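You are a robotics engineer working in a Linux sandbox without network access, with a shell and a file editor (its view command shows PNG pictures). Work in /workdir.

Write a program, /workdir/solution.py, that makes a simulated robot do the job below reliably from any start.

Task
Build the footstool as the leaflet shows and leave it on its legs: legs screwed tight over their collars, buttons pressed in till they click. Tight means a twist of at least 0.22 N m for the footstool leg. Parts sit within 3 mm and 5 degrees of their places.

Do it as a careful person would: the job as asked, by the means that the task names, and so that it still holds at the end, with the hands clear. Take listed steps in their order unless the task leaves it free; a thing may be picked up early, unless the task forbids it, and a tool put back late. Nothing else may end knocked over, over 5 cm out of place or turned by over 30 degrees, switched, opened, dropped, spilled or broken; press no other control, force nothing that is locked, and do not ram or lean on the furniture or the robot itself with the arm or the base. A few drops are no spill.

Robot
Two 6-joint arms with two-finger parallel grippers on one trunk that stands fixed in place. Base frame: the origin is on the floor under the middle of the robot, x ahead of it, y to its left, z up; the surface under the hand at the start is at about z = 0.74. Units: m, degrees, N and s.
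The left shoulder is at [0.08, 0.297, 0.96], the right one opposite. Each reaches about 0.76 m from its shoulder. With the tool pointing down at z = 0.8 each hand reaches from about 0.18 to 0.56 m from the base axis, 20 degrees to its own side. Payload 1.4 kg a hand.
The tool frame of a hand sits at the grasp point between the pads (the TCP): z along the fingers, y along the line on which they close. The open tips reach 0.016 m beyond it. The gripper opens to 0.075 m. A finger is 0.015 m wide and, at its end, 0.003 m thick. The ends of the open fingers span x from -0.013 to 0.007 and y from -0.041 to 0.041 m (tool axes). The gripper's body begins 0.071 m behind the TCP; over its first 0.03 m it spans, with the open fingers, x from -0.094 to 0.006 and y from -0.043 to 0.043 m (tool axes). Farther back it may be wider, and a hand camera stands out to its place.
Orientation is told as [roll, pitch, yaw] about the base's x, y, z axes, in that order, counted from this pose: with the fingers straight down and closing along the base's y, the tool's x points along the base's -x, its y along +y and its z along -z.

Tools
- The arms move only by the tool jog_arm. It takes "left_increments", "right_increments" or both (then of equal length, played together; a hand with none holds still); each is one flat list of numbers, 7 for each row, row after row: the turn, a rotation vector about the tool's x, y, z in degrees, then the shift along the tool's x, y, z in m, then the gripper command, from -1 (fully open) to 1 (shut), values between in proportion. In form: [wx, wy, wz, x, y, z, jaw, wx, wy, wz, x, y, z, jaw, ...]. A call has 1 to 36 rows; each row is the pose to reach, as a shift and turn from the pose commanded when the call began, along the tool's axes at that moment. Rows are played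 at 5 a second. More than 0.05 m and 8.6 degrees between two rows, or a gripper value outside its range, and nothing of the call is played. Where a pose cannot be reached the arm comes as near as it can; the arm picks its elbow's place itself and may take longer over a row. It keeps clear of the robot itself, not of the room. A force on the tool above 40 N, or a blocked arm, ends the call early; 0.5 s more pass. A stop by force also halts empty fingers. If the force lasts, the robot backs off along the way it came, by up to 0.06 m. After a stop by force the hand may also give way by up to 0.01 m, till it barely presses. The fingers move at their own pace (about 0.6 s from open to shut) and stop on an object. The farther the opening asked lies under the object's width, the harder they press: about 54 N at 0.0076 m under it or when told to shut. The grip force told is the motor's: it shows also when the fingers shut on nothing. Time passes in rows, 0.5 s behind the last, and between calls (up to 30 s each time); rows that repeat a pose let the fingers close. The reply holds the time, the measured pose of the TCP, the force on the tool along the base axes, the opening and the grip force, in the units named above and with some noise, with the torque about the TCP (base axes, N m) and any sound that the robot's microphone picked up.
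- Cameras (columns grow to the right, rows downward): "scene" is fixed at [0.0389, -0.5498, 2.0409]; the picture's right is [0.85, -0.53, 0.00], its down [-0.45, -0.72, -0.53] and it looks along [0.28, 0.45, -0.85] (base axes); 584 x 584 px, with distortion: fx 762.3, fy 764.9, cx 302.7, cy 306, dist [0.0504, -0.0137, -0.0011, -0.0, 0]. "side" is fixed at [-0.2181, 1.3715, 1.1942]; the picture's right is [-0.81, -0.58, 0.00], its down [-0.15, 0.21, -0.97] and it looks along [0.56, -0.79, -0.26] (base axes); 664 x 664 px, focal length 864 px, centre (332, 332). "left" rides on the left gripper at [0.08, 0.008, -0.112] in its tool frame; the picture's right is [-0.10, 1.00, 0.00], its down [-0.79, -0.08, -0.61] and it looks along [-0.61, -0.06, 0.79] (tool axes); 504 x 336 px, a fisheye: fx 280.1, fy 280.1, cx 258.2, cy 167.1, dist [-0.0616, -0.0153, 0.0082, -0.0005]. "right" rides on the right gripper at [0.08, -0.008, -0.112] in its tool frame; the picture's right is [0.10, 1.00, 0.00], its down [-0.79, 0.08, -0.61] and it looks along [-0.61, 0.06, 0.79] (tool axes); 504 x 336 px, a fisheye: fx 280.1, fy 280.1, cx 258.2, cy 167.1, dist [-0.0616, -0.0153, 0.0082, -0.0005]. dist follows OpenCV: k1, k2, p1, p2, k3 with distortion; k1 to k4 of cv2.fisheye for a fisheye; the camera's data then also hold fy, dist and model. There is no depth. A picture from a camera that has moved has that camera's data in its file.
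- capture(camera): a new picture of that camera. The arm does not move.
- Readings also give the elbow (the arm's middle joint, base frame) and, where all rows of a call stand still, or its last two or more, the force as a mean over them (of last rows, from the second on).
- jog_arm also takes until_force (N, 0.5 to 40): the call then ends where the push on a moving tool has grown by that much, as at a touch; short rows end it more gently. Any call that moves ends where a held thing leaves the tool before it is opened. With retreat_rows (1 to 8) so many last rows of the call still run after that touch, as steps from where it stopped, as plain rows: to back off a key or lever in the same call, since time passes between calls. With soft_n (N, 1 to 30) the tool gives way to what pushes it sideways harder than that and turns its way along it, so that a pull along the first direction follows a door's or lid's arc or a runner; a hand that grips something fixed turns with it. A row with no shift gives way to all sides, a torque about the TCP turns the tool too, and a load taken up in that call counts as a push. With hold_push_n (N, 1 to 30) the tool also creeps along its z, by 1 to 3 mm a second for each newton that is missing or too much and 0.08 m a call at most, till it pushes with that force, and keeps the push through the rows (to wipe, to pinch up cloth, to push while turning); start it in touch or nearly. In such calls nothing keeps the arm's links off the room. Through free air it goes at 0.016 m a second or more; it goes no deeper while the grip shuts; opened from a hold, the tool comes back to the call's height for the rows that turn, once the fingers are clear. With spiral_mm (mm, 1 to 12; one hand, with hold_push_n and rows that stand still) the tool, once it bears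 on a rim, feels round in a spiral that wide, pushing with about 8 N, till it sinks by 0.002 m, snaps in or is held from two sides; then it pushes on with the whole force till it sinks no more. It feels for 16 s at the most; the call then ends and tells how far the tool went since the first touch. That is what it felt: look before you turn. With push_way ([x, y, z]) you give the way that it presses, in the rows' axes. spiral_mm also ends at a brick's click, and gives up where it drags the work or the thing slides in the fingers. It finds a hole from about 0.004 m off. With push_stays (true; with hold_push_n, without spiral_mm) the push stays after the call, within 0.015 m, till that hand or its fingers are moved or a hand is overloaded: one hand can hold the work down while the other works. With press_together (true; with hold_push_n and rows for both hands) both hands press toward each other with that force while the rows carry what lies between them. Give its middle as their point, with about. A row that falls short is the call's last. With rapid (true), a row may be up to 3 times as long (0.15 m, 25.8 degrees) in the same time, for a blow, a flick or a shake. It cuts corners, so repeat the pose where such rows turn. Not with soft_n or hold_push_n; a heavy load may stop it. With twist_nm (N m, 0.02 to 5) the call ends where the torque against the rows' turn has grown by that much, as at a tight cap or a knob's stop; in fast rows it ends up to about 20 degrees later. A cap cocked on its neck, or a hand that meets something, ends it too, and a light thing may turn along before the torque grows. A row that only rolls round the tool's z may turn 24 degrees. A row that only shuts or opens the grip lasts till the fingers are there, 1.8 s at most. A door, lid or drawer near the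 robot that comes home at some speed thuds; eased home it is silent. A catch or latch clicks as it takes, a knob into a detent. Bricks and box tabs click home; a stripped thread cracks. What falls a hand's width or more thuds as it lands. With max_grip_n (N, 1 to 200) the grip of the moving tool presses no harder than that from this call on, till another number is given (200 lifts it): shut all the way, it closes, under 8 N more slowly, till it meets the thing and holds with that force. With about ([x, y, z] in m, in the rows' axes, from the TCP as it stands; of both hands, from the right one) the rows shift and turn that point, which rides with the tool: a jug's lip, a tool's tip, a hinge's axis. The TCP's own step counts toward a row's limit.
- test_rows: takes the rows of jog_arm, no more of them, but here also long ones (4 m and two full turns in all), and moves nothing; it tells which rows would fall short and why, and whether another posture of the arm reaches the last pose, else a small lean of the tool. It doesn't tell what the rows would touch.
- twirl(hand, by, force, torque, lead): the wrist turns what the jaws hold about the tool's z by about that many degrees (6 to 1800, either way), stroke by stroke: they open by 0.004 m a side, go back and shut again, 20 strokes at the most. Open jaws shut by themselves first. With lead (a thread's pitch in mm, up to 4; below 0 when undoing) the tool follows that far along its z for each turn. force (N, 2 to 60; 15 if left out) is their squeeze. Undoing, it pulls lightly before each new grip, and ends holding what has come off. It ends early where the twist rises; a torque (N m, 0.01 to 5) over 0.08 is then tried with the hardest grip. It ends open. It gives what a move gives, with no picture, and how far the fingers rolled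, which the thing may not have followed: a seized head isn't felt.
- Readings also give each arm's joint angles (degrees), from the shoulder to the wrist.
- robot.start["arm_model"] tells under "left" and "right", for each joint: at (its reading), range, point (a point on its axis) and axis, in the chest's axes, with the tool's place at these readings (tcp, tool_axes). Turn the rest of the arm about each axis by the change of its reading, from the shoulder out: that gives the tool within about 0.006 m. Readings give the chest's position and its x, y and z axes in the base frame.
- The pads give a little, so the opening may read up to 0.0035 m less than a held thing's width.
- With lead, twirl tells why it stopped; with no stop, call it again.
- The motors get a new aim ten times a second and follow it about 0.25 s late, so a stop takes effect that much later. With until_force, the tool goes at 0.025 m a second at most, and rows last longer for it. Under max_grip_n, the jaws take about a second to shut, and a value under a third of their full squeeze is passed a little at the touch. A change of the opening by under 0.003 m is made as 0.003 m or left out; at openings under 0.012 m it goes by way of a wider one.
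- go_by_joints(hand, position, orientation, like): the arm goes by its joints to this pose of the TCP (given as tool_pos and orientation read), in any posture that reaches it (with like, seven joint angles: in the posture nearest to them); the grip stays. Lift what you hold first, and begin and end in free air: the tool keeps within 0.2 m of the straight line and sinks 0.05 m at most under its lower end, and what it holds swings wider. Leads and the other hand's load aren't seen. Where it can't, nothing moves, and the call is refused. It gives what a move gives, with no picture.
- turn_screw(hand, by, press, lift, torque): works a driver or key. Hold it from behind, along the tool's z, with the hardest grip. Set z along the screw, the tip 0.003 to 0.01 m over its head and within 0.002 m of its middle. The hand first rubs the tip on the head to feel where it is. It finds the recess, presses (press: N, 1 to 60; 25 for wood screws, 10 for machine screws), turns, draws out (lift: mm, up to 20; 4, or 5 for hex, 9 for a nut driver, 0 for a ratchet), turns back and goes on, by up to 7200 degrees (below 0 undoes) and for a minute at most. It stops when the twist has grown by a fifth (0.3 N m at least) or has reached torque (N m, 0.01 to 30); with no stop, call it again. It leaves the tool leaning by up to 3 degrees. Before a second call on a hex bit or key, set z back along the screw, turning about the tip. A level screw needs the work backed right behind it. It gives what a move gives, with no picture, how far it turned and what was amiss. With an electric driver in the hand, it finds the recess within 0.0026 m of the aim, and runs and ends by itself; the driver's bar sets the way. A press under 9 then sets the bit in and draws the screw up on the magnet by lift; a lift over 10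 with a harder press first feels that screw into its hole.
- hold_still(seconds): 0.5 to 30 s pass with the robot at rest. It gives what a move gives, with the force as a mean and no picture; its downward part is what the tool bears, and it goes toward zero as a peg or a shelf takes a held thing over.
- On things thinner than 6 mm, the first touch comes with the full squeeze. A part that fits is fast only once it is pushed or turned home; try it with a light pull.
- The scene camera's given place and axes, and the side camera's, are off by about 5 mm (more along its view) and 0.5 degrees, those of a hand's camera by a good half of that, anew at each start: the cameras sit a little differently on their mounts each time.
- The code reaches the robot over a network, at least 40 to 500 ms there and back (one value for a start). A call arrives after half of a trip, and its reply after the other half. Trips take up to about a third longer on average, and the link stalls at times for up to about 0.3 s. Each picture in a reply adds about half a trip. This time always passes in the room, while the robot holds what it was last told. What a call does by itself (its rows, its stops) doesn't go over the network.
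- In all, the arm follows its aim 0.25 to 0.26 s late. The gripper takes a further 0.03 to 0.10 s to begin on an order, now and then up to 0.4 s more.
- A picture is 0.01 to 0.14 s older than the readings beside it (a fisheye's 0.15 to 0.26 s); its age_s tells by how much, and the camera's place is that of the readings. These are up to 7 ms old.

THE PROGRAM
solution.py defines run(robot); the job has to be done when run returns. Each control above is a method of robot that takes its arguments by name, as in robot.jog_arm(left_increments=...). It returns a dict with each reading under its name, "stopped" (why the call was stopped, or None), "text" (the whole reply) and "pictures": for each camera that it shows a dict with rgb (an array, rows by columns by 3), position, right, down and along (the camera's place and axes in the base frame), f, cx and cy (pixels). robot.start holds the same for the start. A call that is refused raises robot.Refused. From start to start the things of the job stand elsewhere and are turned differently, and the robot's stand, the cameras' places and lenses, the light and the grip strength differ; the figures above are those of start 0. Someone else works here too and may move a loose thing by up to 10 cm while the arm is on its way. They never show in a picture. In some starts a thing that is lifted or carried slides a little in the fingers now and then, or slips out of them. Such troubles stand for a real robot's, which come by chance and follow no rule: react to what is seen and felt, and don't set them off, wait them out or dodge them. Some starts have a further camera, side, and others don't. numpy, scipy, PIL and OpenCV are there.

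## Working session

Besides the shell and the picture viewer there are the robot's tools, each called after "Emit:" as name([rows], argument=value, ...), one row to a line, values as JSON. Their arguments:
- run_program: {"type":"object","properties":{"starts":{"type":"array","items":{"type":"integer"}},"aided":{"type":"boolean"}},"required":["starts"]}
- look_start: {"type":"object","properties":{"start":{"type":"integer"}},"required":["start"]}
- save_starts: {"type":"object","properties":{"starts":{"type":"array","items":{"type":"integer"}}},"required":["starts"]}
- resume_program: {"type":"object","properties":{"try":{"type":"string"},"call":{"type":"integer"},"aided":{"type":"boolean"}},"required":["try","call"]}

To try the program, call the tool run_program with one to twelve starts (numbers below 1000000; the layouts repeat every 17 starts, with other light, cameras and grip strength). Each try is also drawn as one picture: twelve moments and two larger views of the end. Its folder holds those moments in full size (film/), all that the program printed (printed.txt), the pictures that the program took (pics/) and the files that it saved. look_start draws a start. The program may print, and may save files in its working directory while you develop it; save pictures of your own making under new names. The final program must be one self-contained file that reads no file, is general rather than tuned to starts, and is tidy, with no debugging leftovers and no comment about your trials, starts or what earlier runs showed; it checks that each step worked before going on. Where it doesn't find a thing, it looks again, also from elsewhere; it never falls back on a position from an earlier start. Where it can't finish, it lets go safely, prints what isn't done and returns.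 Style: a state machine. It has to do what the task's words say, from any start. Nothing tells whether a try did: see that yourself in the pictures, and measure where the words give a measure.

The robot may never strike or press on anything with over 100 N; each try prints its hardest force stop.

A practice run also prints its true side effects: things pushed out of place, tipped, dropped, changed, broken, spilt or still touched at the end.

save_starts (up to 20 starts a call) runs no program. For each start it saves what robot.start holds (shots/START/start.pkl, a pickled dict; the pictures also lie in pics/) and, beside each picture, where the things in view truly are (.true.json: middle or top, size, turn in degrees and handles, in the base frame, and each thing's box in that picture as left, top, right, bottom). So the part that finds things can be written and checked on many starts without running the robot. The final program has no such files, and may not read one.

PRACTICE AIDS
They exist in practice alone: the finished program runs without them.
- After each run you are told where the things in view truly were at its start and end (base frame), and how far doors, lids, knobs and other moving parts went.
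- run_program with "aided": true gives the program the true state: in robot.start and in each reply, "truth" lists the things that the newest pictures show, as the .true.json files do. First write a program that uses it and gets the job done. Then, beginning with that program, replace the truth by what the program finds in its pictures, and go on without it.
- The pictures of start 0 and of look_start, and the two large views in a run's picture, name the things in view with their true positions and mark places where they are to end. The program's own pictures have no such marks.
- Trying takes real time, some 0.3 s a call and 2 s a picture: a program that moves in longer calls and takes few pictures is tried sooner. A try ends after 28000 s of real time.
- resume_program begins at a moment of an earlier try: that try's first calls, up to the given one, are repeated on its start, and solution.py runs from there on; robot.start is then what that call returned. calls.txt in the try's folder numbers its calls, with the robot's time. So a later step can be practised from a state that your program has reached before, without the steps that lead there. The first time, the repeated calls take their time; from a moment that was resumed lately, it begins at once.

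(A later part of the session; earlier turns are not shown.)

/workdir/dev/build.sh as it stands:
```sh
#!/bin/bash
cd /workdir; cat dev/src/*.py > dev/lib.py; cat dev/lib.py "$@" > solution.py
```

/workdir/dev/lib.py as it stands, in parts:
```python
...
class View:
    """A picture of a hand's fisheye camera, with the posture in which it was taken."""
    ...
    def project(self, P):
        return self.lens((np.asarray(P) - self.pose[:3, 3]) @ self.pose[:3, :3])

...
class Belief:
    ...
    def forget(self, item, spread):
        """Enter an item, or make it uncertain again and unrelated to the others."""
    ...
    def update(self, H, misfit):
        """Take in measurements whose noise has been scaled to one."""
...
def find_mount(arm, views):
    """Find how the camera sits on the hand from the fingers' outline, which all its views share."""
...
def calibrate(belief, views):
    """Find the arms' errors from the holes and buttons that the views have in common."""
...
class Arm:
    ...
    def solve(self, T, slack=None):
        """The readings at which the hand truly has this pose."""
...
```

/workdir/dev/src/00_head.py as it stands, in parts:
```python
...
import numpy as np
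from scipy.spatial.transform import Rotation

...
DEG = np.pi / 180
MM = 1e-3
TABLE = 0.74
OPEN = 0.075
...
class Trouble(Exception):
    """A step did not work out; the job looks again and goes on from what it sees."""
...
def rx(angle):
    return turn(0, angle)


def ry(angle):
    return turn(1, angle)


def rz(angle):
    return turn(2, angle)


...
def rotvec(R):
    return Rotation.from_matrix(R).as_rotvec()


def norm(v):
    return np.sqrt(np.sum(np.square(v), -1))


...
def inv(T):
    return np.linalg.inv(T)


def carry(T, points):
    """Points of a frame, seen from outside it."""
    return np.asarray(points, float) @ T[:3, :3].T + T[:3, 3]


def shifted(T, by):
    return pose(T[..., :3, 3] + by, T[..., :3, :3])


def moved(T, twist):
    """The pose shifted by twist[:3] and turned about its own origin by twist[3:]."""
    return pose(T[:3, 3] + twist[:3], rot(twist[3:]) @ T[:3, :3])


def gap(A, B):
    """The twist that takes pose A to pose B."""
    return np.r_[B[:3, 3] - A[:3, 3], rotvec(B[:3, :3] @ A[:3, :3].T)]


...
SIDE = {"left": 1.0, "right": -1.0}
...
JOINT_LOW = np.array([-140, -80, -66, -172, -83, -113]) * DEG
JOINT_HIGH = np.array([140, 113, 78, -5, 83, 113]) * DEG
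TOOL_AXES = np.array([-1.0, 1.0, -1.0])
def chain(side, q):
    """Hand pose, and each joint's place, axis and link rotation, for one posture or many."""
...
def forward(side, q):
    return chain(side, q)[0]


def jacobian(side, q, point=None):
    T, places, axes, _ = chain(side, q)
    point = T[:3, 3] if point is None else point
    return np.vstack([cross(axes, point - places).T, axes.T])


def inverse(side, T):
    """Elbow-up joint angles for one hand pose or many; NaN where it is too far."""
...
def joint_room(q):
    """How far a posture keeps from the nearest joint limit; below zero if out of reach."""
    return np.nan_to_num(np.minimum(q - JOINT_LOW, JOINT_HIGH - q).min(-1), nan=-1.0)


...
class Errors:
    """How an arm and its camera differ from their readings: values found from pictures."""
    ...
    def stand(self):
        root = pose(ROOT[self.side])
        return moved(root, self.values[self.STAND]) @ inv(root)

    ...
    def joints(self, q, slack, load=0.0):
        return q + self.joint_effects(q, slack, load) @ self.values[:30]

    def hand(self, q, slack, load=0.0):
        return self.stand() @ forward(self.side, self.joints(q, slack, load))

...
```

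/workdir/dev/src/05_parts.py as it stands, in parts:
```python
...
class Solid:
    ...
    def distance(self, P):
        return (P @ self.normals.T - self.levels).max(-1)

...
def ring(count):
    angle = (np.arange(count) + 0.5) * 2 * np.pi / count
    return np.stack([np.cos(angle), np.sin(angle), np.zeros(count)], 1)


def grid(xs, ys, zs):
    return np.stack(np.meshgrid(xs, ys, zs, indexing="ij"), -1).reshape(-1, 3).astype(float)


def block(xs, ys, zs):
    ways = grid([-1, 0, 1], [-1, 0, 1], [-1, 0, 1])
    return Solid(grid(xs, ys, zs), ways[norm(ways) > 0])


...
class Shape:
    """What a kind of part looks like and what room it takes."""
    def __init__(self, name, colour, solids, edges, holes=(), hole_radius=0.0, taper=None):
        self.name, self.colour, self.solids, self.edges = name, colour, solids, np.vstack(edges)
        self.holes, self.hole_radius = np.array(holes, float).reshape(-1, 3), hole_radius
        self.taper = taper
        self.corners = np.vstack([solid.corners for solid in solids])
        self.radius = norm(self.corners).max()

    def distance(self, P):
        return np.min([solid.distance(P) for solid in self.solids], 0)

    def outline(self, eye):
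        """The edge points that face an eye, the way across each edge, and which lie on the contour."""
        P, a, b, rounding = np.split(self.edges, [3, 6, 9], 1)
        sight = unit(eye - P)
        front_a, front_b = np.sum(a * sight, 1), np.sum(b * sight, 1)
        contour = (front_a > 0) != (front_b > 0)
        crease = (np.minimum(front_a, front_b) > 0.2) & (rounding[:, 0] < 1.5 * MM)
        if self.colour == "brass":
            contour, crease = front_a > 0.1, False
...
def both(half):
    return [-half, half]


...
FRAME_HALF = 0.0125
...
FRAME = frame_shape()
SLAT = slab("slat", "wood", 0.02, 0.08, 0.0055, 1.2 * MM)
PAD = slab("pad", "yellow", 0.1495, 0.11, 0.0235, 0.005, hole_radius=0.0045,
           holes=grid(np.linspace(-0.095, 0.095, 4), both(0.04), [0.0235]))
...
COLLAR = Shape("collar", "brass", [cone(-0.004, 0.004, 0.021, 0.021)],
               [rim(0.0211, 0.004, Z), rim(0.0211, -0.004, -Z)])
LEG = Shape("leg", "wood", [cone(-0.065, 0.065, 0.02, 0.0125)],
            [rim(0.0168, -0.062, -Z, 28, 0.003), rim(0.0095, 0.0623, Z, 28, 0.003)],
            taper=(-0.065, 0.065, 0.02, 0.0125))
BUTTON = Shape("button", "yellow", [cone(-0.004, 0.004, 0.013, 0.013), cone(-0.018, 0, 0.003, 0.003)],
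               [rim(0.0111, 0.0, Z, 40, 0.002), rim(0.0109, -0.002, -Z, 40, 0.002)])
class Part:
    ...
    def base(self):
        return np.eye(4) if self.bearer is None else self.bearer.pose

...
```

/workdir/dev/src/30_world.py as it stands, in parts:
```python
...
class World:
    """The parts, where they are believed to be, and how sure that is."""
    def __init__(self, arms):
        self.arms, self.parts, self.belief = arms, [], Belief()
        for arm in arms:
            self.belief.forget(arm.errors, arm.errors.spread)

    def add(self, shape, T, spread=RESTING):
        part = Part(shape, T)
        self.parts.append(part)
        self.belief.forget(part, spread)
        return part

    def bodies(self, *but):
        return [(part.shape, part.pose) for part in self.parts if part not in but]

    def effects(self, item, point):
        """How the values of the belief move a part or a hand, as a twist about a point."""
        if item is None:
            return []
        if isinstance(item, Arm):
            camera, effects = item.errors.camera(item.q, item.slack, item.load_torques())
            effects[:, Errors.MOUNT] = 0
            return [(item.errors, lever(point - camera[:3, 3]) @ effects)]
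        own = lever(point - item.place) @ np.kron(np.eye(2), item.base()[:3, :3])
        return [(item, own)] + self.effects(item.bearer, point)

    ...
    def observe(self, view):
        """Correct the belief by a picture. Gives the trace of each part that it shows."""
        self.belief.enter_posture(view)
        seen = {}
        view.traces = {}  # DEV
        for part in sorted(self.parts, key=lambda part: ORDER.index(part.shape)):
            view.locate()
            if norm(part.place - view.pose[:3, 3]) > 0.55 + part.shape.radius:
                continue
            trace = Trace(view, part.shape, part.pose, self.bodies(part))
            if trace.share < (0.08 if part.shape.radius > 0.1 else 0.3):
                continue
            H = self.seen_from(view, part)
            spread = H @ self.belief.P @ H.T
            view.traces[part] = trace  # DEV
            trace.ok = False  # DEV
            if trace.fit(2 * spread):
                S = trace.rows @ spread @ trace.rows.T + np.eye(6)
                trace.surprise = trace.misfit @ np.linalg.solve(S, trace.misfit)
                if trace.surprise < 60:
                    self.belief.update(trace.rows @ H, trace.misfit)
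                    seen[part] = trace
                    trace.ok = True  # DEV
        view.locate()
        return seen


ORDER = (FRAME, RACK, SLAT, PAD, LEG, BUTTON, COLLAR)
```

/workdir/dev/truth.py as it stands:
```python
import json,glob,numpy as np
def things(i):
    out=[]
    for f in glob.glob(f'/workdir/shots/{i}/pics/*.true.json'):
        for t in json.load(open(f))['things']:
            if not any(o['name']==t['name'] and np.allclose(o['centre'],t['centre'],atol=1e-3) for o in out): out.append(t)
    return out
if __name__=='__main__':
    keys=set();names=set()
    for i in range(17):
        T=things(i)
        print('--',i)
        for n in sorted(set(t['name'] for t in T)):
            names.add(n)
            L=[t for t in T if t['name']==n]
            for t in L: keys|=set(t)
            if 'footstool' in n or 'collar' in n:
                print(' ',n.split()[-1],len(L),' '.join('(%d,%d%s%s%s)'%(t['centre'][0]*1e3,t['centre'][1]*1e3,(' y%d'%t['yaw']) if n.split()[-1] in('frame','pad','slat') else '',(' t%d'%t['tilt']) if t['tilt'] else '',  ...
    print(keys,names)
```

```bash
cd /workdir/dev && cat > src/40_arm.py <<'E'


# ---------------------------------------------------------------- moving an arm

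STIFFNESS = np.array([80.0, 80.0, 80.0, 10.0, 10.0, 10.0])
FRICTION = np.array([0.25, 1.1, 1.0, 0.62, 0.58, 0.64]) * DEG
SAG = np.array([0, 0, -0.2, 0.05, 0, 0.1]) * DEG
NIP = np.array([0, 0, -0.009])


class Arm:
    """One arm. Postures are true joint angles; the aims sent allow for errors, friction and load."""

    def __init__(self, robot, side):
        self.robot, self.side = robot, side
        self.read(robot.start)
        self.aim, self.jaw = self.q.copy(), OPEN
        self.in_step = True
        self.slack, self.way = np.zeros(6), np.zeros(6)
        self.sag, self.friction = SAG.copy(), FRICTION.copy()
        self.burden, self.burden_at = np.zeros(3), NIP
        self.held = None
        self.greys = []
        picture = robot.start["pictures"].get(side) or robot.capture(camera=side)["pictures"][side]
        u, _, vt = np.linalg.svd(np.array([picture["right"], picture["down"], picture["along"]]).T)
        self.errors = Errors(side, inv(forward(side, self.q)) @ pose(picture["position"], u @ vt))

    def read(self, reply):
        side, sign = self.side, SIDE[self.side]
        j = reply[side + "_joint angles"]
        q = np.array([-sign * j[0], j[1], j[3] - 90, j[4] - 90, sign * (j[5] - 90), sign * j[6]]) * DEG
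        told = pose(reply[side + "_tool_pos"],
                    Rotation.from_euler("xyz", reply[side + "_orientation"], degrees=True).as_matrix())
        weights = np.repeat([5.0, 0.75], 3)
        A = jacobian(side, q) * weights[:, None]
        self.q = q + np.linalg.solve(A.T @ A + np.eye(6), A.T @ (gap(forward(side, q), told) * weights))
        self.opening = reply[side + "_grip_width"]
        self.force = np.array(reply[side + "_contact_force"])
        self.torque = np.array(reply[side + "_ft_torque"])
        self.reply = reply

    def load_torques(self, q=None):
        """What the outer force that the hand is meant to bear puts on the joints."""
        q = self.q if q is None else q
        if not self.burden.any():
            return np.zeros(6)
        q = q + self.errors.values[Errors.ZERO]
        return self.burden @ jacobian(self.side, q, carry(forward(self.side, q), self.burden_at))[:3]

    @property
    def posture(self):
        return self.errors.joints(self.q, self.slack, self.load_torques())

    @property
    def pose(self):
        return self.hand_at(self.posture)

    def hand_at(self, posture):
        return self.errors.stand() @ forward(self.side, posture)

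    def reach(self, T):
        return inverse(self.side, inv(self.errors.stand()) @ T)

    def room(self, posture):
        return joint_room(posture - self.errors.values[Errors.ZERO])

    def look(self):
        return View(self.robot.capture(camera=self.side)["pictures"][self.side], self)

    def send(self, aims, jaws, **options):
        """Play joint aims as rows, split where they are too far apart."""
        rows, last = [], self.aim
        for aim, jaw in zip(aims, jaws):
            step = gap(forward(self.side, last), forward(self.side, aim))
            count = int(max(norm(step[:3]) / 0.047, norm(step[3:]) / (8 * DEG))) + 1
            rows += [(q, jaw) for q in np.linspace(last, aim, count + 1)[1:]]
            last = aim
        while rows:
            back, numbers = inv(forward(self.side, self.aim)), []
            while rows and len(numbers) < 36 * 7 and norm(np.array(numbers[-7:-4])) < 165:
                self.aim, self.jaw = rows.pop(0)
                step = back @ forward(self.side, self.aim)
                numbers += [*(rotvec(step[:3, :3]) * TOOL_AXES / DEG), *(step[:3, 3] * TOOL_AXES),
                            np.clip(1 - 2 * self.jaw / OPEN, -1, 1)]
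            self.read(self.robot.jog_arm(**{self.side + "_increments": [float(v) for v in numbers]}, **options))
            if self.reply["stopped"] or "out of reach" in self.reply["text"]:
                print("STOP", self.reply["text"][:300])  # DEV
                self.lose_step()
                raise Trouble(f"the {self.side} arm was stopped: {self.reply['stopped'] or 'out of reach'}")

    def lose_step(self):
        self.aim, self.in_step = self.q + self.sag, False

    def regain_step(self):
        """After a call that ended at an aim of the robot's own choosing, set a known one."""
        if not self.in_step:
            aim = np.clip(self.q + self.sag, JOINT_LOW + DEG, JOINT_HIGH - DEG)
            T = forward(self.side, aim)
            self.read(self.robot.go_by_joints(
                hand=self.side, position=T[:3, 3].tolist(), like=self.reply[self.side + "_joint angles"],
                orientation=Rotation.from_matrix(T[:3, :3]).as_euler("xyz", degrees=True).tolist()))
            self.aim, self.in_step = aim, True

    def follow(self, postures, rest=2, jaw=None, burden=None, free=True, **options):
        """Go through postures, a row each. In free air, learn how far each joint trails its aim."""
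        jaws = np.broadcast_to(self.jaw if jaw is None else jaw, len(postures))
        burdens = np.linspace(self.burden, self.burden if burden is None else burden, len(postures) + 1)
        start = last = self.q
        aims, way = [], np.zeros(6)
        for posture, self.burden in zip(postures, burdens[1:]):
            load = self.load_torques(posture - self.errors.values[Errors.ZERO])
            q = self.errors.readings(posture, self.slack, load)
            moving = np.abs(q - last) > 0.03 * DEG
            way, last = np.where(moving, np.sign(q - last), way), np.where(moving, q, last)
            aims.append(q + self.sag + way * self.friction - load / STIFFNESS)
        self.send(aims + aims[-1:] * rest, [*jaws] + [jaws[-1]] * rest, **options)
        went = self.q - start
        far = np.abs(last - start) > 0.5 * DEG
        self.slack = np.where(far, way, np.clip(self.slack + went / (0.1 * DEG), -1, 1))
        if free and rest:
            short = np.clip(last - self.q, -DEG, DEG) * np.abs(way)
            turned = (way * self.way < 0) & ~far
            share = np.where(turned, 0.4, 0.1)
            self.friction = np.clip(self.friction + share * short * way, 0.4 * FRICTION, 1.6 * FRICTION)
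            self.sag = np.clip(self.sag + (0.95 - share) * short, -3 * DEG, 3 * DEG)
        self.way = np.where(way != 0, way, self.way)

    def line(self, start, end, step):
        way = gap(start, end)
        count = int(max(norm(way[:3]), 0.2 * norm(way[3:])) / step) + 1
        postures = self.reach(np.array([moved(start, way * (i + 1) / count) for i in range(count)]))
        if self.room(postures).min() < 0:
            raise Trouble(f"the {self.side} arm cannot reach {np.round(end[:3, 3], 3)}")
        return postures

    def glide(self, T, step=0.012, **options):
        self.follow(self.line(self.pose, T, step), **options)

    def miss(self, T, point=NIP):
        return carry(T, point) - carry(self.pose, point)

    def settle(self, T, within=0.7 * MM, point=NIP, tries=6):
        """Bring a point of the hand to where this pose has it. Height counts half."""
        for _ in range(tries):
            if norm(self.miss(T, point) * [1, 1, 0.5]) < within and norm(gap(self.pose, T)[3:]) < DEG:
                break
            self.glide(T)

    def grip(self, opening, **options):
        """Move the fingers alone."""
        self.send([self.aim], [opening], **options)

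    def swing(self, *postures, pace=1.0, **options):
        """Go by the joints through these postures, starting and ending gently."""
        corners = [self.posture, *postures]
        path = np.vstack([np.linspace(a, b, 12) for a, b in zip(corners, corners[1:])])
        T = forward(self.side, path)
        turns = norm(rotvec(T[1:, :3, :3] @ T[:-1, :3, :3].transpose(0, 2, 1)))
        rows = np.max([norm(np.diff(T[:, :3, 3], axis=0)) / 0.04, turns / (6.8 * DEG),
                       np.abs(np.diff(path, axis=0)).max(1) / (12 * DEG)], 0)
        rows = np.r_[0, np.cumsum(rows / pace + 1e-9)]
        count = int(rows[-1]) + 2
        steps = np.minimum(1, np.minimum(np.arange(count) + 1.2, np.arange(count)[::-1] + 0.8) / 2)
        at = np.cumsum(steps) / steps.sum() * rows[-1]
        self.follow(np.array([np.interp(at, rows, joint) for joint in path.T]).T, **options)
E
python - <<'E'
p='src/00_head.py'; s=open(p).read()
s=s.replace('''    def hand(self, q, slack''','''    def readings(self, posture, slack, load):
        q = posture - self.values[self.ZERO]
        return q + posture - self.joints(q, slack, load)

    def hand(self, q, slack''')
open(p,'w').write(s)
E
cat > src/50_plan.py <<'E'


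# ---------------------------------------------------------------- keeping clear

# Balls that fill the robot's parts, in mm: x, y, z, radius. A finger's y counts from its inner face.
FINGER_BALLS = np.array([
    [-5, 1.5, -12.5, 2], [0, 1.5, -14, 2], [6, 1.5, -11, 2], [-5, 2.5, -4, 2.5], [3, 2.5, -4, 2.5],
    [11, 2.5, -4, 2.5], [-4, 3.3, 5, 3.3], [7, 3.3, 5, 3.3], [18, 3.3, 5, 3.3], [-3, 4.5, 16, 4.5],
    [11, 4.5, 16, 4.5], [25, 4.5, 16, 4.5], [0, 7, 29, 7], [15, 7, 29, 7], [30, 7, 29, 7],
    [3, 10, 44, 10], [21, 10, 44, 10], [40, 10, 46, 10], [4, 13, 61, 13], [27, 13, 62, 13],
    [50, 13, 63, 13], [70, 10, 66, 10], [87, 7, 69, 7]]) * MM
HAND_BALLS = np.vstack([
    np.c_[grid([8, 44, 80], [-30, 0, 30], [86]), np.full(9, 17)],
    [[44, 0, 120, 38], [44, 0, 166, 42], [-5, 0, 128, 12], [-28, 0, 126, 10], [-50, 0, 124, 10],
     [-70, 0, 122, 12], [-87, 8, 120, 19], [-87, -8, 120, 19]]]) * MM
LINK_BALLS = (
    (1, np.array([[0, 0, z, 50] for z in (70, 135, 200, 264)]) * MM),
    (2, np.array([[x, 0, 60, 42] for x in (20, 65, 110, 155, 200, 245)]) * MM),
    (3, np.array([[62, 0, -74, 40], [40, 0, -30, 35]]) * MM))
PLATFORM = Shape("platform", None, [block([-0.3, 0.135], both(0.43), [0.7, 0.895])], [np.zeros((0, 10))])
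FAR = 0.06


def arm_balls(arm, postures, opening):
    """Middles of the balls that fill the arm, for each posture, and their radii; fingers first."""
    T, places, _, links = chain(arm.side, postures)
    finger = FINGER_BALLS + [0, opening / 2, 0, 0]
    groups = [(T[:, :3, :3], T[:, :3, 3], np.vstack([finger, finger * [1, -1, 1, 1], HAND_BALLS]))]
    groups += [(links[:, j], places[:, j], balls) for j, balls in LINK_BALLS]
    middles = [balls[:, :3] @ R.transpose(0, 2, 1) + p[:, None] for R, p, balls in groups]
    return carry(arm.errors.stand(), np.hstack(middles)), np.concatenate([g[2][:, 3] for g in groups])


def room_around(middles, radii, bodies):
    """For each set of balls, how near it comes to any of the bodies; FAR at most."""
    room = np.full(middles.shape[:2], FAR)
    radii = np.broadcast_to(radii, room.shape)
    low, high = middles.min(1) - radii.max() - FAR, middles.max(1) + radii.max() + FAR
    for shape, T in bodies:
        corners = carry(T, shape.corners)
        least, most = corners.min(0), corners.max(0)
        sets = np.flatnonzero(np.all((low < most) & (high > least), 1))
        if len(sets):
            apart = np.maximum(least - middles[sets], middles[sets] - most).max(-1) - radii[sets]
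            i, j = np.nonzero(apart < room[sets])
            i = sets[i]
            room[i, j] = np.minimum(room[i, j], shape.distance(carry(inv(T), middles[i, j])) - radii[i, j])
    return room.min(1)


class Space:
    """The room that one arm has, with everything else standing still."""

    def __init__(self, world, arm, but=()):
        self.arm = arm
        self.bodies = world.bodies(*but, *world.family(arm)) + world.fixtures
        other = next(a for a in world.arms if a is not arm)
        middles, self.other_radii = arm_balls(other, other.posture[None], other.opening)
        self.other = middles[0]
        self.load = np.vstack([np.zeros((0, 3))] + [carry(inv(arm.pose) @ part.pose, part.shape.skin)
                                                    for part in world.family(arm)])

    def room(self, postures, opening, load=True):
        """How near the arm, and what it carries, comes to anything in each posture."""
        reached = self.arm.room(postures) > 1.5 * DEG
        room = np.full(len(postures), -1.0)
        if reached.any():
            middles, radii = arm_balls(self.arm, postures[reached], opening)
            if load and len(self.load):
                T = self.arm.hand_at(postures[reached])
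                middles = np.hstack([middles, self.load @ T[:, :3, :3].transpose(0, 2, 1) + T[:, None, :3, 3]])
                radii = np.r_[radii, np.zeros(len(self.load))]
            apart = cdist(middles.reshape(-1, 3), self.other) - self.other_radii - 0.015
            apart = np.minimum(apart.min(1).reshape(middles.shape[:2]), middles[..., 2] - TABLE + 0.012 * (radii < 0.008))
            room[reached] = np.minimum(room_around(middles, radii, self.bodies), (apart - radii).min(1))
        return room

    def passable(self, a, b, opening, ends):
        """Whether the way by the joints keeps its distance; less is asked near the route's ends."""
        postures = np.linspace(a, b, int(np.abs(b - a) @ [0.5, 0.4, 0.3, 0.2, 0.15, 0.1] / 0.02) + 3)
        places = forward(self.arm.side, postures)[:, :3, 3]
        asked = np.min([np.minimum(0.022, room - 3 * MM + 0.15 * norm(places - place))
                        for place, room in ends], 0)
        return np.all(self.room(postures, opening) >= asked)

    def route(self, goal, opening):
        """Postures that lead to the goal without touching anything."""
        arm, start = self.arm, self.arm.posture
        zero = arm.errors.values[Errors.ZERO]
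        start = np.clip(start, JOINT_LOW + zero + 2 * DEG, JOINT_HIGH + zero - 2 * DEG)
        pair = np.array([start, goal])
        if arm.room(goal) <= 1.5 * DEG:
            raise Trouble(f"the {arm.side} arm cannot reach its goal")
        ends = list(zip(forward(arm.side, pair)[:, :3, 3], self.room(pair, opening)))
        if self.passable(start, goal, opening, ends):
            return [goal]
        dice = np.random.default_rng(0)
        nodes = start + dice.choice([0, 0, 0.25, 0.5, 0.75, 1, 1], (500, 1)) * (goal - start)
        nodes += dice.uniform(0.1, 1, (500, 1)) * dice.normal([0, -12, -15, 0, 0, 0], [20, 20, 20, 25, 10, 20], (500, 6)) * DEG
        nodes = np.vstack([pair, nodes[self.room(nodes, opening) > 0.026][:120]])
        places = forward(arm.side, nodes)[:, :3, 3] * [1, 1, 1.6]
        lengths = cdist(places, places) + 0.12 * cdist(nodes, nodes) + 0.03
        tested = set()
        for _ in range(500):
            before = dijkstra(lengths, indices=0, return_predecessors=True)[1]
            way = [1]
            while way[0] > 0:
                way.insert(0, before[way[0]])
            if way[0] < 0:
                break
            for a, b in zip(way, way[1:]):
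                if (a, b) not in tested and not self.passable(nodes[a], nodes[b], opening, ends):
                    lengths[a, b] = lengths[b, a] = 0
                    break
                tested.add((a, b))
            else:
                return list(nodes[way[1:]])
        raise Trouble(f"the {arm.side} arm finds no free way")
E
python - <<'E'
p='/workdir/dev/src/00_head.py'; s=open(p).read()
s=s.replace("from scipy.spatial.transform","from scipy.sparse.csgraph import dijkstra\nfrom scipy.spatial.distance import cdist\nfrom scipy.spatial.transform")
open(p,'w').write(s)
p='/workdir/dev/src/05_parts.py'; s=open(p).read()
s=s.replace('''        self.radius = norm(self.corners).max()

''','''        self.radius = norm(self.corners).max()
        self.skin = self.skin_points()

    def skin_points(self):
        """A few points along the edges and sides, to stand for the part while it is carried."""
        P, a, b, rounding = np.split(self.edges, [3, 6, 9], 1)
        P = P + (a + b) * rounding
        if self.taper:
            low, high, r_low, r_high = self.taper
            return np.vstack(np.linspace(ring(8) * r_low + low * Z, ring(8) * r_high + high * Z, 6))
        return P[::3]

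''')
open(p,'w').write(s)
p='/workdir/dev/src/30_world.py'; s=open(p).read()
s=s.replace('''        for arm in arms:
            self.belief''','''        self.fixtures = [(PLATFORM, np.eye(4))]
        for arm in arms:
            self.belief''')
s=s.replace('''    def effects(self, item''','''    def family(self, item):
        """The parts that a hand or a part bears, and those that they bear."""
        borne = [part for part in self.parts if part.bearer is item]
        return borne + [more for part in borne for more in self.family(part)]

    def put(self, part, bearer, T, spread):
        """From now on the part is at this pose, give or take, and goes along with its bearer."""
        part.bearer = bearer
        part.local = inv(part.base()) @ T
        self.belief.forget(part, spread)

    def effects(self, item''')
open(p,'w').write(s)
E
cat > t_common.py <<'E'

# ---- DEV helpers
import pickle, time
np.set_printoptions(precision=2,suppress=True,linewidth=190)
SURVEY = {
    "left": [(0.32, 0.08, 0.97, 0, 0, -25), (0.40, 0.00, 0.95, 8, 0, -85), (0.52, 0.10, 0.95, -8, -25, -35),
             (0.41, 0.36, 0.98, 12, 8, -95), (0.25, 0.33, 0.98, -5, 8, -5), (0.43, 0.16, 0.96, -14, 5, 70),
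             (0.40, 0.46, 0.98, -8, -5, 85), (0.28, 0.58, 0.98, 12, 0, 10)],
    "right": [(0.32, -0.12, 0.97, 0, 0, 15), (0.42, -0.02, 0.95, -10, -5, 80), (0.52, -0.16, 0.95, 8, -25, 15),
              (0.42, -0.10, 0.96, 14, 5, -65), (0.40, -0.33, 0.97, 6, -3, -90), (0.25, -0.35, 0.98, 5, 8, 0),
              (0.42, -0.45, 0.96, -12, 5, 75), (0.50, -0.27, 0.95, -22, 0, 90)]}
PARK=np.array([70,-10,22,-20,0,0])*DEG
U6=np.repeat([MM,DEG],3)
def placed(x,y,z,r,p,w): return pose([x,y,z],rz(w*DEG)@ry(p*DEG)@rx(r*DEG))
def truth_pose(t):
    n=t['name'].split()[-1]; x,y,z=t['centre']; R=rz(t['yaw']*DEG); top=t['foot_top_z'][1]
    if n=='frame': return FRAME,pose([x,y,TABLE+FRAME_HALF],R@rx(np.pi))
    if n=='slat': return SLAT,pose([x,y,TABLE-SLAT.corners[:,2].min()],R)
    if n=='pad': return PAD,pose([x,y,top-PAD.corners[:,2].max()],R)
    if n=='collar': return COLLAR,pose([x,y,.744])
    if n=='leg': return LEG,pose([x,y,.805])
    if n=='button': return BUTTON,pose([x,y,top-BUTTON.corners[:,2].max()])
class Rec:
    def __init__(s,r,n=0): s.r=r; s.n=n; s.start=r.start; s.Refused=r.Refused; s.truth=r.start.get('truth')
    def __getattr__(s,n):
        def f(**k):
            s.n+=1
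            x=getattr(s.r,n)(**k); s.truth=x.get('truth',s.truth); return x
        return f
def save(w,name):
    r=w.arms[0].robot
    for a in w.arms: a.robot=None
    pickle.dump((r.n,[(a.__dict__|{'errors':a.errors.__dict__,'held':None,'reply':None}) for a in w.arms],
      [(p.shape.name,p.local,(w.arms+w.parts).index(p.bearer) if p.bearer else None) for p in w.parts],w.belief.P),open(f'/workdir/dev/state_{name}.pkl','wb'))
    for a in w.arms: a.robot=r
    print('SAVED',name,'at call',r.n)
def restore(robot,name):
    n,A,P,C=pickle.load(open(f'/workdir/dev/state_{name}.pkl','rb'))
    robot=Rec(robot,n); arms=[]
    for d in A:
        a=Arm.__new__(Arm); a.__dict__.update(d); e=Errors.__new__(Errors); e.__dict__.update(d['errors']); a.errors=e; a.robot=robot; arms.append(a)
    w=World(arms)
    for nm,T,b in P: w.add(next(s for s in ORDER if s.name==nm),T)
    for p,(nm,T,b) in zip(w.parts,P):
        if b is not None:
            p.bearer=(arms+w.parts)[b]
            if b<2: arms[b].held=p
    w.belief.P=C
    r=robot.hold_still(seconds=.5)
    for a in arms: a.read(r)
    return robot,w
def survey(robot,sides=('left','right')):
    robot=Rec(robot); arms=[Arm(robot,s) for s in SIDE]; views=[]
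    park=lambda a:a.swing(PARK*[SIDE[a.side],1,1,1,1,1])
    park(arms[1])
    for a in arms:
        if a.side not in sides: continue
        mine=[]
        for P in SURVEY[a.side]:
            a.swing(inverse(a.side,placed(*P))); mine.append(a.look())
        find_mount(a,mine); views+=mine
        park(a)
    w=World(arms); calibrate(w.belief,views)
    for t in robot.start['truth']: w.add(*truth_pose(t))
    for v in views: w.observe(v)
    return robot,w
NP=[0]
def see(w,a,tag=''):
    v=a.look(); before=a.pose; seen=w.observe(v); NP[0]+=1
    print('see',NP[0],tag,'hand corr',gap(before,a.pose)/U6,' '.join('%s%s:%.2f/%.0f'%('' if t.ok else '!',p.shape.name[:3],t.match,getattr(t,'surprise',-1)) for p,t in v.traces.items()))
    z=2; im=cv2.resize(np.clip(v.rgb*min(2.2,200/np.percentile(v.rgb,97)),0,255).astype(np.uint8),None,fx=z,fy=z,interpolation=cv2.INTER_CUBIC)
    for p,t in v.traces.items():
        if len(t.points):
            for u in v.project(carry(p.pose,t.points)): cv2.circle(im,tuple(np.round(((u+.5)*z-.5)*16).astype(int)),10,(0,255,0) if t.ok else (255,0,0),-1,cv2.LINE_AA,4)
    cv2.imwrite('o%03d.png'%NP[0],im[...,::-1])
    return seen
def travel(w,a,T,jaw=None):
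    a.swing(*Space(w,a).route(a.reach(T),max(a.opening,jaw or 0)),jaw=jaw)
def nip_at(p,R): return pose(p-R@NIP,R)
E
cat > t1.py <<'E'
def run(robot):
    robot,w=survey(robot); L,R=w.arms
    robot.hold_still(seconds=.5); save(w,'s%d'%round(w.parts[0].place[1]*100))
    for p in w.parts: print(p)
    a=L; fr=w.parts[0]; out=[]
    c=fr.place*[1,1,0]
    for k,(d,pitch) in enumerate((([-.08,0.0,.765+.0075],0),([.08,0.0,.765+.0075],-35))):
        T=nip_at(c+d,ry(pitch*DEG)); H=shifted(T,Z*.03)
        travel(w,a,H,0.0); print('arrive',a.miss(H)/MM); see(w,a)
        for goal in (H,shifted(T,Z*.004)):
            for i in range(4):
                a.glide(goal); print(' settle',a.miss(goal)/MM,'sag',a.sag/DEG,'fr',a.friction/DEG)
            see(w,a)
        for f in (2,5,10,15,20,10,0):
            a.follow([a.reach(T)]*2,burden=Z*f,free=False,rest=3)
            print('press',f,a.force,a.torque,gap(T,a.pose)/U6,(a.aim-a.q)/DEG,np.r_[a.force,a.torque]@jacobian(a.side,a.q))
            out.append((a.aim,a.q,a.force,a.torque))
            if f==20: see(w,a)
        a.glide(H)
    print(a.reply['text'])
    pickle.dump(out,open('press.pkl','wb'))
E
./build.sh t_common.py t1.py; python truth.py | grep -A7 -E -e '-- (1|4|5|9)$' | cut -c1-150
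```

```text
-- 1
  button 4 (316,107) (311,-299) (685,-197) (573,-37)
  frame 1 (472,217 y81)
  leg 4 (501,-241) (553,24) (552,-123) (628,-189)
  pad 1 (410,593 y-93)
  slat 2 (248,305 y159) (255,122 y4)
  collar 4 (449,-173) (473,-36) (506,-313) (226,-24)
-- 2
--
-- 4
  button 4 (484,-204) (399,-336) (232,-226) (436,-152)
  frame 1 (417,108 y-89)
  leg 4 (572,40) (610,-258) (273,-386) (535,-243)
  pad 1 (451,505 y70)
  slat 2 (262,204 y170) (252,5 y-8)
  collar 4 (608,-170) (514,-345) (479,-82) (538,-161)
-- 5
  button 4 (479,-160) (438,-419) (395,-23) (594,-31)
  frame 1 (448,149 y17)
  leg 4 (343,-44) (681,-193) (509,-423) (340,-364)
  pad 1 (356,473 y-1)
  slat 2 (244,198 y0) (233,2 y-4)
  collar 4 (432,-216) (486,-50) (510,-236) (552,-324)
-- 6
--
-- 9
  button 4 (538,-19) (592,-160) (295,-267) (405,47)
  frame 1 (404,225 y-92)
  leg 4 (571,41) (360,-307) (409,-5) (467,-176)
  pad 1 (432,586 y29)
  slat 2 (256,320 y1) (259,105 y0)
  collar 4 (566,254) (657,-154) (519,-106) (481,-272)
-- 10cat: t_common.py: No such file or directory
cat: t1.py: No such file or directory
```

```bash
cd /workdir/dev && cat > build.sh <<'E'
#!/bin/bash
cd /workdir/dev; cat src/*.py > lib.py; cat lib.py "$@" > ../solution.py; python -m pyflakes ../solution.py 2>/dev/null; cd ..; python -c "import solution"
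E
./build.sh t_common.py t1.py; python -m pyflakes --version
```

```text
python3.13: No module named pyflakes
```

Emit:
run_program(starts=[4,9], aided=true)

```text
start 4: the program ran to its end; ended at 129 s after 78 calls; force stops 0; side effects: none; picture: runs/006_start4/film.png
truly, at the start (base frame, m): footstool frame middle [0.417, 0.108, 0.762], turned -89.0 degrees; leg collar middle [0.608, -0.17, 0.744], turned 99.0 degrees; leg collar middle [0.514, -0.345, 0.744], turned -102.0 degrees; leg collar middle [0.479, -0.082, 0.744], turned 128.0 degrees; leg collar middle [0.538, -0.161, 0.744], turned 1.0 degrees; footstool slat middle [0.262, 0.204, 0.746], turned 170.0 degrees; footstool slat middle [0.252, 0.005, 0.746], turned -8.0 degrees; footstool pad middle [0.451, 0.505, 0.767], turned 70.0 degrees; footstool leg middle [0.572, 0.04, 0.805], turned 50.0 degrees; footstool leg middle [0.61, -0.258, 0.805], turned -80.0 degrees; footstool leg middle [0.273, -0.386, 0.805], turned -100.0 degrees; footstool leg middle [0.535, -0.243, 0.805], turned 103.0 degrees; footstool button middle [0.484, -0.204, 0.751], turned -2.0 degrees; footstool button middle [0.399, -0.336, 0.751], turned 153.0 degrees; footstool button middle [0.232, -0.226, 0.751], turned -67.0 degrees; footstool button middle [0.436, -0.152, 0.751], turned -21.0 degrees
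truly, at the end (base frame, m): footstool frame middle [0.417, 0.108, 0.762], turned -89.0 degrees; leg collar middle [0.608, -0.17, 0.744], turned 99.0 degrees; leg collar middle [0.514, -0.345, 0.744], turned -102.0 degrees; leg collar middle [0.479, -0.082, 0.744], turned 128.0 degrees; leg collar middle [0.538, -0.161, 0.744], turned 1.0 degrees; footstool slat middle [0.262, 0.204, 0.746], turned 170.0 degrees; footstool slat middle [0.252, 0.005, 0.746], turned -8.0 degrees; footstool pad middle [0.451, 0.505, 0.767], turned 70.0 degrees; footstool leg middle [0.572, 0.04, 0.805], turned 50.0 degrees; footstool leg middle [0.61, -0.258, 0.805], turned -80.0 degrees; footstool leg middle [0.273, -0.386, 0.805], turned -100.0 degrees; footstool leg middle [0.535, -0.243, 0.805], turned 103.0 degrees; footstool button middle [0.484, -0.204, 0.751], turned -2.0 degrees; footstool button middle [0.399, -0.336, 0.751], turned 153.0 degrees; footstool button middle [0.232, -0.226, 0.751], turned -67.0 degrees; footstool button middle [0.436, -0.152, 0.751], turned -21.0 degrees
11] sag [-0.04 -0.03  0.07 -0.61 -0.02 -0.28] fr [0.17 1.16 0.92 0.61 0.63 0.59]
 settle [-0.75  0.04 -1.16] sag [-0.04  0.08  0.07 -0.6  -0.02 -0.01] fr [0.17 1.17 0.92 0.61 0.63 0.56]
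 settle [-0.6   0.04 -1.02] sag [-0.04  0.17  0.07 -0.53 -0.02  0.02] fr [0.17 1.18 0.92 0.62 0.63 0.58]
see 7  hand corr [-0.22  0.44 -0.2   0.03  0.08  0.04] fra:1.00/4 leg:1.00/1 leg:0.96/1 col:1.00/1 col:1.00/0 col:1.00/0
press 2 [-1.9  0.8  8.4] [ 0.08  0.04 -0.05] [-0.5   0.62  1.65  0.1  -0.01  0.01] [-0.21  2.31  1.29  0.8  -0.92  0.64] [-0.09 -3.35 -1.59 -0.32  0.16 -0.1 ]
press 5 [-3.8  4.6  7.3] [ 0.01 -0.04 -0.03] [ 0.02  0.24  2.13  0.08 -0.12  0.01] [-0.09  3.26  0.13  2.45 -1.46  0.68] [ 1.18 -2.36 -0.04  0.45  0.58 -0.22]
press 10 [-1.1  0.7 13.7] [0.11 0.02 0.01] [ 1.15 -0.96  2.44 -0.05 -0.47 -0.05] [-0.17  4.78  2.04  5.43 -2.24  0.74] [ 0.09 -5.86 -3.41 -1.01  0.35 -0.05]
press 15 [-1.7  0.8 18.7] [ 0.1  -0.02 -0.03] [ 1.2  -0.38  2.33  0.01 -0.45  0.03] [ 0.17  6.36  3.02  7.99 -2.99  0.66] [-0.02 -8.01 -4.63 -1.39  0.4  -0.07]
press 20 [-3.1  1.2 24.9] [ 0.05 -0.08 -0.04] [ 0.23  0.25  0.51  0.12 -0.06  0.03] [ 0.26  7.71  4.12 10.34 -3.61  0.69] [ -0.14 -10.54  -5.83  -1.68   0.45  -0.06]
see 8  hand corr [-1.23  0.69  1.03  0.08  0.16  0.03] fra:1.00/25 leg:1.00/1 leg:0.98/2 col:1.00/1 col:1.00/0 col:1.00/1
press 10 [-2.   0.4 10.3] [ 0.01 -0.01  0.02] [0.28 0.45 2.76 0.17 0.03 0.07] [-0.    2.66  1.45  3.43 -1.19  0.06] [-0.2  -4.3  -2.25 -0.6   0.13  0.02]
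press 0 [ 2.7 -0.9 -0.7] [-0.01  0.06 -0.02] [ 1.06 -0.12  2.52 -0.03 -0.24  0.04] [-0.05 -0.74  1.05 -1.31  0.52 -0.04] [ 0.13 -0.12 -0.82 -0.5  -0.02  0.03]
time: 129.1
left_tool_pos: [0.4901, 0.1011, 0.8133]
left_orientation: [-5.2, -36.8, 5.2]
left_contact_force: [-0.9, -0.1, -2.3]
left_mean force: [-0.59, 0.51, -1.83]
left_ft_torque: [-0.02, 0.0, 0.02]
left_grip_width: 0.0
left_grip_force: 44.3
left_joint angles: [27.4, 33.2, 0.0, 106.4, 5.7, 104.1, 26.4]
left_elbow: [0.2059, 0.2239, 1.1811]
right_tool_pos: [0.1344, -0.5026, 0.9834]
right_orientation: [0.0, -8.6, -70.2]
right_contact_force: [0.3, -0.8, 0.1]
right_mean force: [0.48, -0.69, 0.02]
right_ft_torque: [-0.04, 0.02, -0.05]
right_grip_width: 0.075
right_grip_force: 0.2
right_joint angles: [-69.9, -10.6, 0.0, 112.6, 69.5, 90.1, 0.4]
right_elbow: [0.05, -0.2731, 1.2191]
left joints allow a turn about the tool's z of: [150.0, -90.0]
chest position: [0.0001, 0.0001, 0.9599]
chest axes: [[1.0, 0.0, 0.0], [0.0, 1.0, 0.0], [0.0, 0.0, 1.0]]

start 9: the program ran to its end; ended at 158 s after 78 calls; force stops 0; side effects: none; picture: runs/006_start9/film.png
truly, at the start (base frame, m): footstool frame middle [0.404, 0.225, 0.762], turned -92.0 degrees; leg collar middle [0.566, 0.254, 0.744], turned 13.0 degrees; leg collar middle [0.657, -0.154, 0.744], turned -11.0 degrees; leg collar middle [0.519, -0.106, 0.744], turned -168.0 degrees; leg collar middle [0.481, -0.272, 0.744], turned -164.0 degrees; footstool slat middle [0.256, 0.32, 0.746], turned 1.0 degrees; footstool slat middle [0.259, 0.105, 0.746], turned 0.0 degrees; footstool pad middle [0.432, 0.586, 0.767], turned 29.0 degrees; footstool leg middle [0.571, 0.041, 0.805], turned 135.0 degrees; footstool leg middle [0.36, -0.307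, 0.805], turned 72.0 degrees; footstool leg middle [0.409, -0.005, 0.805], turned -177.0 degrees; footstool leg middle [0.467, -0.176, 0.805], turned -9.0 degrees; footstool button middle [0.538, -0.019, 0.751], turned -105.0 degrees; footstool button middle [0.592, -0.16, 0.751], turned 142.0 degrees; footstool button middle [0.295, -0.267, 0.751], turned -93.0 degrees; footstool button middle [0.405, 0.047, 0.751], turned 78.0 degrees
truly, at the end (base frame, m): footstool frame middle [0.404, 0.225, 0.762], turned -92.0 degrees; leg collar middle [0.566, 0.254, 0.744], turned 13.0 degrees; leg collar middle [0.657, -0.154, 0.744], turned -11.0 degrees; leg collar middle [0.519, -0.106, 0.744], turned -168.0 degrees; leg collar middle [0.481, -0.272, 0.744], turned -164.0 degrees; footstool slat middle [0.256, 0.32, 0.746], turned 1.0 degrees; footstool slat middle [0.259, 0.105, 0.746], turned 0.0 degrees; footstool pad middle [0.432, 0.586, 0.767], turned 29.0 degrees; footstool leg middle [0.571, 0.041, 0.805], turned 135.0 degrees; footstool leg middle [0.36, -0.307, 0.805], turned 72.0 degrees; footstool leg middle [0.409, -0.005, 0.805], turned -177.0 degrees; footstool leg middle [0.467, -0.176, 0.805], turned -9.0 degrees; footstool button middle [0.538, -0.019, 0.751], turned -105.0 degrees; footstool button middle [0.592, -0.16, 0.751], turned 142.0 degrees; footstool button middle [0.295, -0.267, 0.751], turned -93.0 degrees; footstool button middle [0.405, 0.047, 0.751], turned 78.0 degrees
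  0.54] sag [ 0.19 -0.09 -0.21  0.22 -0.19 -0.19] fr [0.2  1.22 0.7  0.72 0.55 0.6 ]
 settle [0.09 0.31 0.4 ] sag [ 0.19 -0.09 -0.36  0.41 -0.1  -0.09] fr [0.2  1.22 0.72 0.86 0.54 0.52]
 settle [ 2.35 -0.35  1.43] sag [ 0.19 -0.09 -0.37 -0.07 -0.17 -0.15] fr [0.2  1.22 0.72 0.8  0.49 0.48]
see 7  hand corr [ 0.17  0.24  0.1  -0.01 -0.02  0.08] fra:1.00/4 leg:1.00/2 but:0.57/5 but:0.97/2 col:1.00/1 col:0.78/0
press 2 [-3.7  0.5  8.7] [-0.02  0.04  0.  ] [-1.03  0.56  1.91  0.05  0.32  0.05] [ 0.03  2.05  0.89 -0.48 -0.19 -0.58] [-0.07 -2.82 -0.8   0.02  0.03 -0.01]
press 5 [-1.9  1.2  9.6] [ 0.02  0.03 -0.03] [-0.93  0.33  1.85  0.05  0.27  0.01] [-0.02  2.96  1.43  2.77 -0.89 -0.14] [ 0.33 -3.47 -1.7  -0.43  0.22 -0.09]
press 10 [-1.7  1.6 13.5] [ 0.04 -0.03  0.02] [-0.37 -0.04  2.4   0.01  0.11 -0.02] [-0.04  4.47  2.4   5.86 -1.28 -0.14] [ 0.56 -5.11 -2.84 -0.87  0.37 -0.08]
press 15 [-1.8  0.  21.1] [ 0.02 -0.01  0.01] [-1.58  0.98  1.49  0.09  0.33  0.05] [ 0.11  5.92  3.2   8.68 -1.62 -0.06] [-0.12 -8.14 -4.88 -1.59  0.15 -0.01]
press 20 [-3.1  0.3 24. ] [ 0.01 -0.15  0.06] [-2.7   1.16 -0.86  0.15  0.77  0.08] [-0.07  7.03  3.58 11.4  -1.93  0.3 ] [-0.04 -9.14 -5.15 -1.64  0.22  0.02]
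see 8  hand corr [ 1.9  -0.76  2.96 -0.17 -0.53 -0.05] fra:1.00/23 leg:1.00/1 but:0.60/5 but:0.93/2 col:1.00/0 col:0.78/0
press 10 [-3.3 -1.5  9.7] [ 0.02 -0.05  0.04] [ 1.11  0.07  4.58 -0.14 -0.18 -0.01] [-0.11  2.36  1.1   4.29 -0.37 -0.08] [-0.83 -3.44 -1.46 -0.32 -0.21  0.09]
press 0 [-1.7  0.1 -0.7] [-0.02  0.05 -0.01] [ 4.45 -0.53  5.85 -0.26 -0.69 -0.02] [-0.12 -0.81 -0.45 -1.26  0.49 -0.1 ] [-0.09  0.63  0.92  0.49 -0.06  0.  ]
time: 157.9
left_tool_pos: [0.4825, 0.2261, 0.8095]
left_orientation: [0.7, -34.8, -3.2]
left_contact_force: [-0.2, 0.4, -2.8]
left_mean force: [-0.76, 0.26, -2.38]
left_ft_torque: [-0.04, -0.04, -0.04]
left_grip_width: 0.0
left_grip_force: 40.7
left_joint angles: [11.3, 26.5, 0.0, 117.9, 1.2, 95.3, 6.7]
left_elbow: [0.1949, 0.273, 1.196]
right_tool_pos: [0.1341, -0.4998, 0.9851]
right_orientation: [0.3, -8.1, -70.1]
right_contact_force: [0.2, -1.3, -0.5]
right_mean force: [0.08, -1.03, 0.21]
right_ft_torque: [-0.02, 0.05, 0.02]
right_grip_width: 0.075
right_grip_force: 0.2
right_joint angles: [-69.9, -10.8, 0.0, 112.3, 70.4, 89.7, 0.2]
right_elbow: [0.0499, -0.2719, 1.219]
left joints allow a turn about the tool's z of: [130.0, -110.0]
chest position: [-0.0001, 0.0, 0.96]
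chest axes: [[1.0, 0.0, 0.0], [0.0, 1.0, 0.0], [0.0, 0.0, 1.0]]
```

```bash
cd /workdir; grep -v " at \[" runs/006_start9/printed.txt | head -30 | cut -c1-170; cat > dev/tmp.py <<'E'
from off import *
o=sum((pickle.load(open(f'../runs/006_start{k}/press.pkl','rb')) for k in (4,9)),[])
D=np.array([a-q for a,q,f,t in o]); T=np.array([-np.r_[f,t]@jacobian('left',q) for a,q,f,t in o])
for j in range(6): print(j,np.polyfit(D[:,j],T[:,j],1))
E
cd dev; python tmp.py
```

```text
SAVED s23 at call 36
arrive [1.96 2.37 1.91]
see 1  hand corr [-0.23  0.47 -0.07  0.16  0.15  0.22] fra:0.99/2 sla:1.00/1 sla:0.98/1 pad:0.88/2 leg:0.96/1 leg:1.00/1 but:0.75/3 but:0.80/1 but:0.72/4 col:1.00/1
 settle [-0.75 -0.55  1.01] sag [ 0.43 -0.2  -0.34  0.19  0.03 -0.16] fr [0.1  1.05 1.04 0.66 0.59 0.58]
 settle [ 0.15 -1.1   0.63] sag [ 0.43 -0.33 -0.34  0.16  0.08 -0.12] fr [0.1  1.07 1.04 0.64 0.55 0.61]
 settle [-0.81 -0.63 -0.54] sag [ 0.35 -0.24 -0.34  0.16  0.02 -0.22] fr [0.16 1.06 1.04 0.64 0.56 0.59]
 settle [ 0.69 -1.3  -0.65] sag [ 0.3  -0.21 -0.34 -0.11 -0.05 -0.06] fr [0.16 1.07 1.04 0.61 0.57 0.48]
see 2  hand corr [ 0.62 -0.43  0.14 -0.05 -0.13 -0.12] fra:1.00/4 sla:1.00/0 sla:0.98/1 pad:0.87/1 leg:1.00/1 leg:1.00/1 but:0.78/3 but:0.85/2 but:0.80/3 col:1.00/1
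 settle [ 0.26 -0.82 -1.78] sag [ 0.22  0.07 -0.39 -0.25 -0.07  0.01] fr [0.17 1.1  1.03 0.63 0.57 0.54]
 settle [-3.   -0.05 -0.63] sag [ 0.15 -0.03 -0.1  -0.25 -0.12  0.16] fr [0.18 1.09 0.82 0.63 0.58 0.55]
 settle [ 1.55 -0.77  0.57] sag [ 0.05 -0.   -0.26 -0.25 -0.07  0.15] fr [0.19 1.07 0.71 0.63 0.57 0.55]
 settle [ 0.28 -0.33  0.3 ] sag [ 0.13 -0.   -0.23 -0.25 -0.15  0.15] fr [0.18 1.07 0.69 0.63 0.51 0.55]
see 3  hand corr [-0.    0.03 -0.09  0.02  0.01 -0.03] fra:1.00/1 sla:1.00/0 sla:0.98/1 pad:0.94/1 leg:1.00/0 but:0.85/3 but:0.82/2 but:0.68/5 col:1.00/1
press 2 [0.  0.7 6.2] [-0.03 -0.04 -0.02] [ 0.93 -0.36 -0.76 -0.04  0.02 -0.04] [-0.28  1.11  0.88 -1.37  0.53  0.74] [ 0.17 -1.6  -0.82  0.27  0.02 -0.05]
press 5 [ 2.3 -1.7  2.6] [ 0.03  0.   -0.12] [ 1.04  0.03 -0.22 -0.04 -0.01  0.08] [ 0.02 -0.32  1.16 -1.65  0.67  0.71] [-0.4  -1.13 -1.44 -0.51 -0.19 -0.05]
press 10 [-0.9  0.3 13.2] [ 0.02 -0.01 -0.04] [ 0.9  -0.06 -0.45 -0.11  0.    0.07] [-0.14  2.63  1.56 -3.54  1.07  0.21] [-0.03 -3.2  -1.4   0.82 -0.12 -0.04]
press 15 [ 1.2 -0.6 17.4] [ 0.01  0.01 -0.02] [ 1.03 -0.02 -0.5  -0.11 -0.01  0.09] [-0.1   3.56  2.06 -4.26  1.36  0.18] [-0.09 -4.66 -2.88  0.49 -0.25  0.02]
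press 20 [-0.2  0.2 22. ] [-0.02 -0.01 -0.06] [ 1.22 -0.25 -0.3  -0.17 -0.04  0.15] [ 0.05  4.48  2.57 -5.63  1.71  0.12] [-0.02 -5.58 -2.89  1.04 -0.25 -0.05]
see 4  hand corr [-0.05  0.28 -0.24  0.13  0.02 -0.01] fra:1.00/2 sla:1.00/0 sla:0.98/1 pad:0.96/1 leg:0.97/1 but:0.85/3 but:0.78/2 but:0.75/5 col:1.00/1
press 10 [ 2.2 -1.4  7.4] [0.06 0.   0.  ] [ 1.13  0.03 -0.44 -0.01 -0.12  0.06] [-0.26  0.65  1.51 -2.2   0.1  -0.36] [-0.21 -2.32 -2.02 -0.25 -0.18  0.07]
press 0 [ 2.5 -0.1 -1.9] [0.05 0.   0.  ] [ 0.94  0.08 -0.42 -0.04 -0.11  0.08] [-0.05 -1.2   0.55  0.4  -0.66  0.13] [ 0.16  0.06 -0.75 -0.66  0.15 -0.  ]
arrive [ 1.19  2.82 -4.71]
see 5  hand corr [ 0.17 -0.24  0.29 -0.04  0.   -0.13] fra:1.00/8 leg:1.00/2 but:0.70/4 but:0.97/2 col:1.00/0 col:1.00/1 col:1.00/0
 settle [-1.37  1.74 -1.32] sag [ 0.26  0.33  0.12 -0.3   0.16 -0.21] fr [0.22 1.22 0.65 0.63 0.55 0.59]
 settle [-0.87 -0.75  0.86] sag [ 0.2   0.16  0.09 -0.15  0.04 -0.27] fr [0.21 1.2  0.65 0.73 0.54 0.6 ]
 settle [-0.97 -1.12  0.32] sag [ 0.22  0.12  0.08  0.09  0.06 -0.19] fr [0.19 1.23 0.65 0.76 0.52 0.59]
 settle [ 0.72 -1.5   1.14] sag [ 0.15  0.03  0.08 -0.01 -0.04 -0.18] fr [0.2  1.25 0.65 0.75 0.53 0.6 ]
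see 6  hand corr [-0.57 -0.03 -0.53  0.07  0.17 -0.11] fra:1.00/11 leg:1.00/3 but:0.72/5 but:0.97/2 col:1.00/0 col:1.00/1 col:1.00/0
 settle [ 2.12 -1.02  1.83] sag [ 0.19 -0.11 -0.11 -0.07 -0.12 -0.07] fr [0.2  1.23 0.63 0.76 0.54 0.61]
 settle [ 0.05 -0.3   0.54] sag [ 0.19 -0.09 -0.21  0.22 -0.19 -0.19] fr [0.2  1.22 0.7  0.72 0.55 0.6 ]
0 [13.74  0.02]
1 [64.1   0.69]
2 [76.54  0.13]
3 [9.03 0.04]
4 [9.1  0.01]
5 [4.95 0.01]
```

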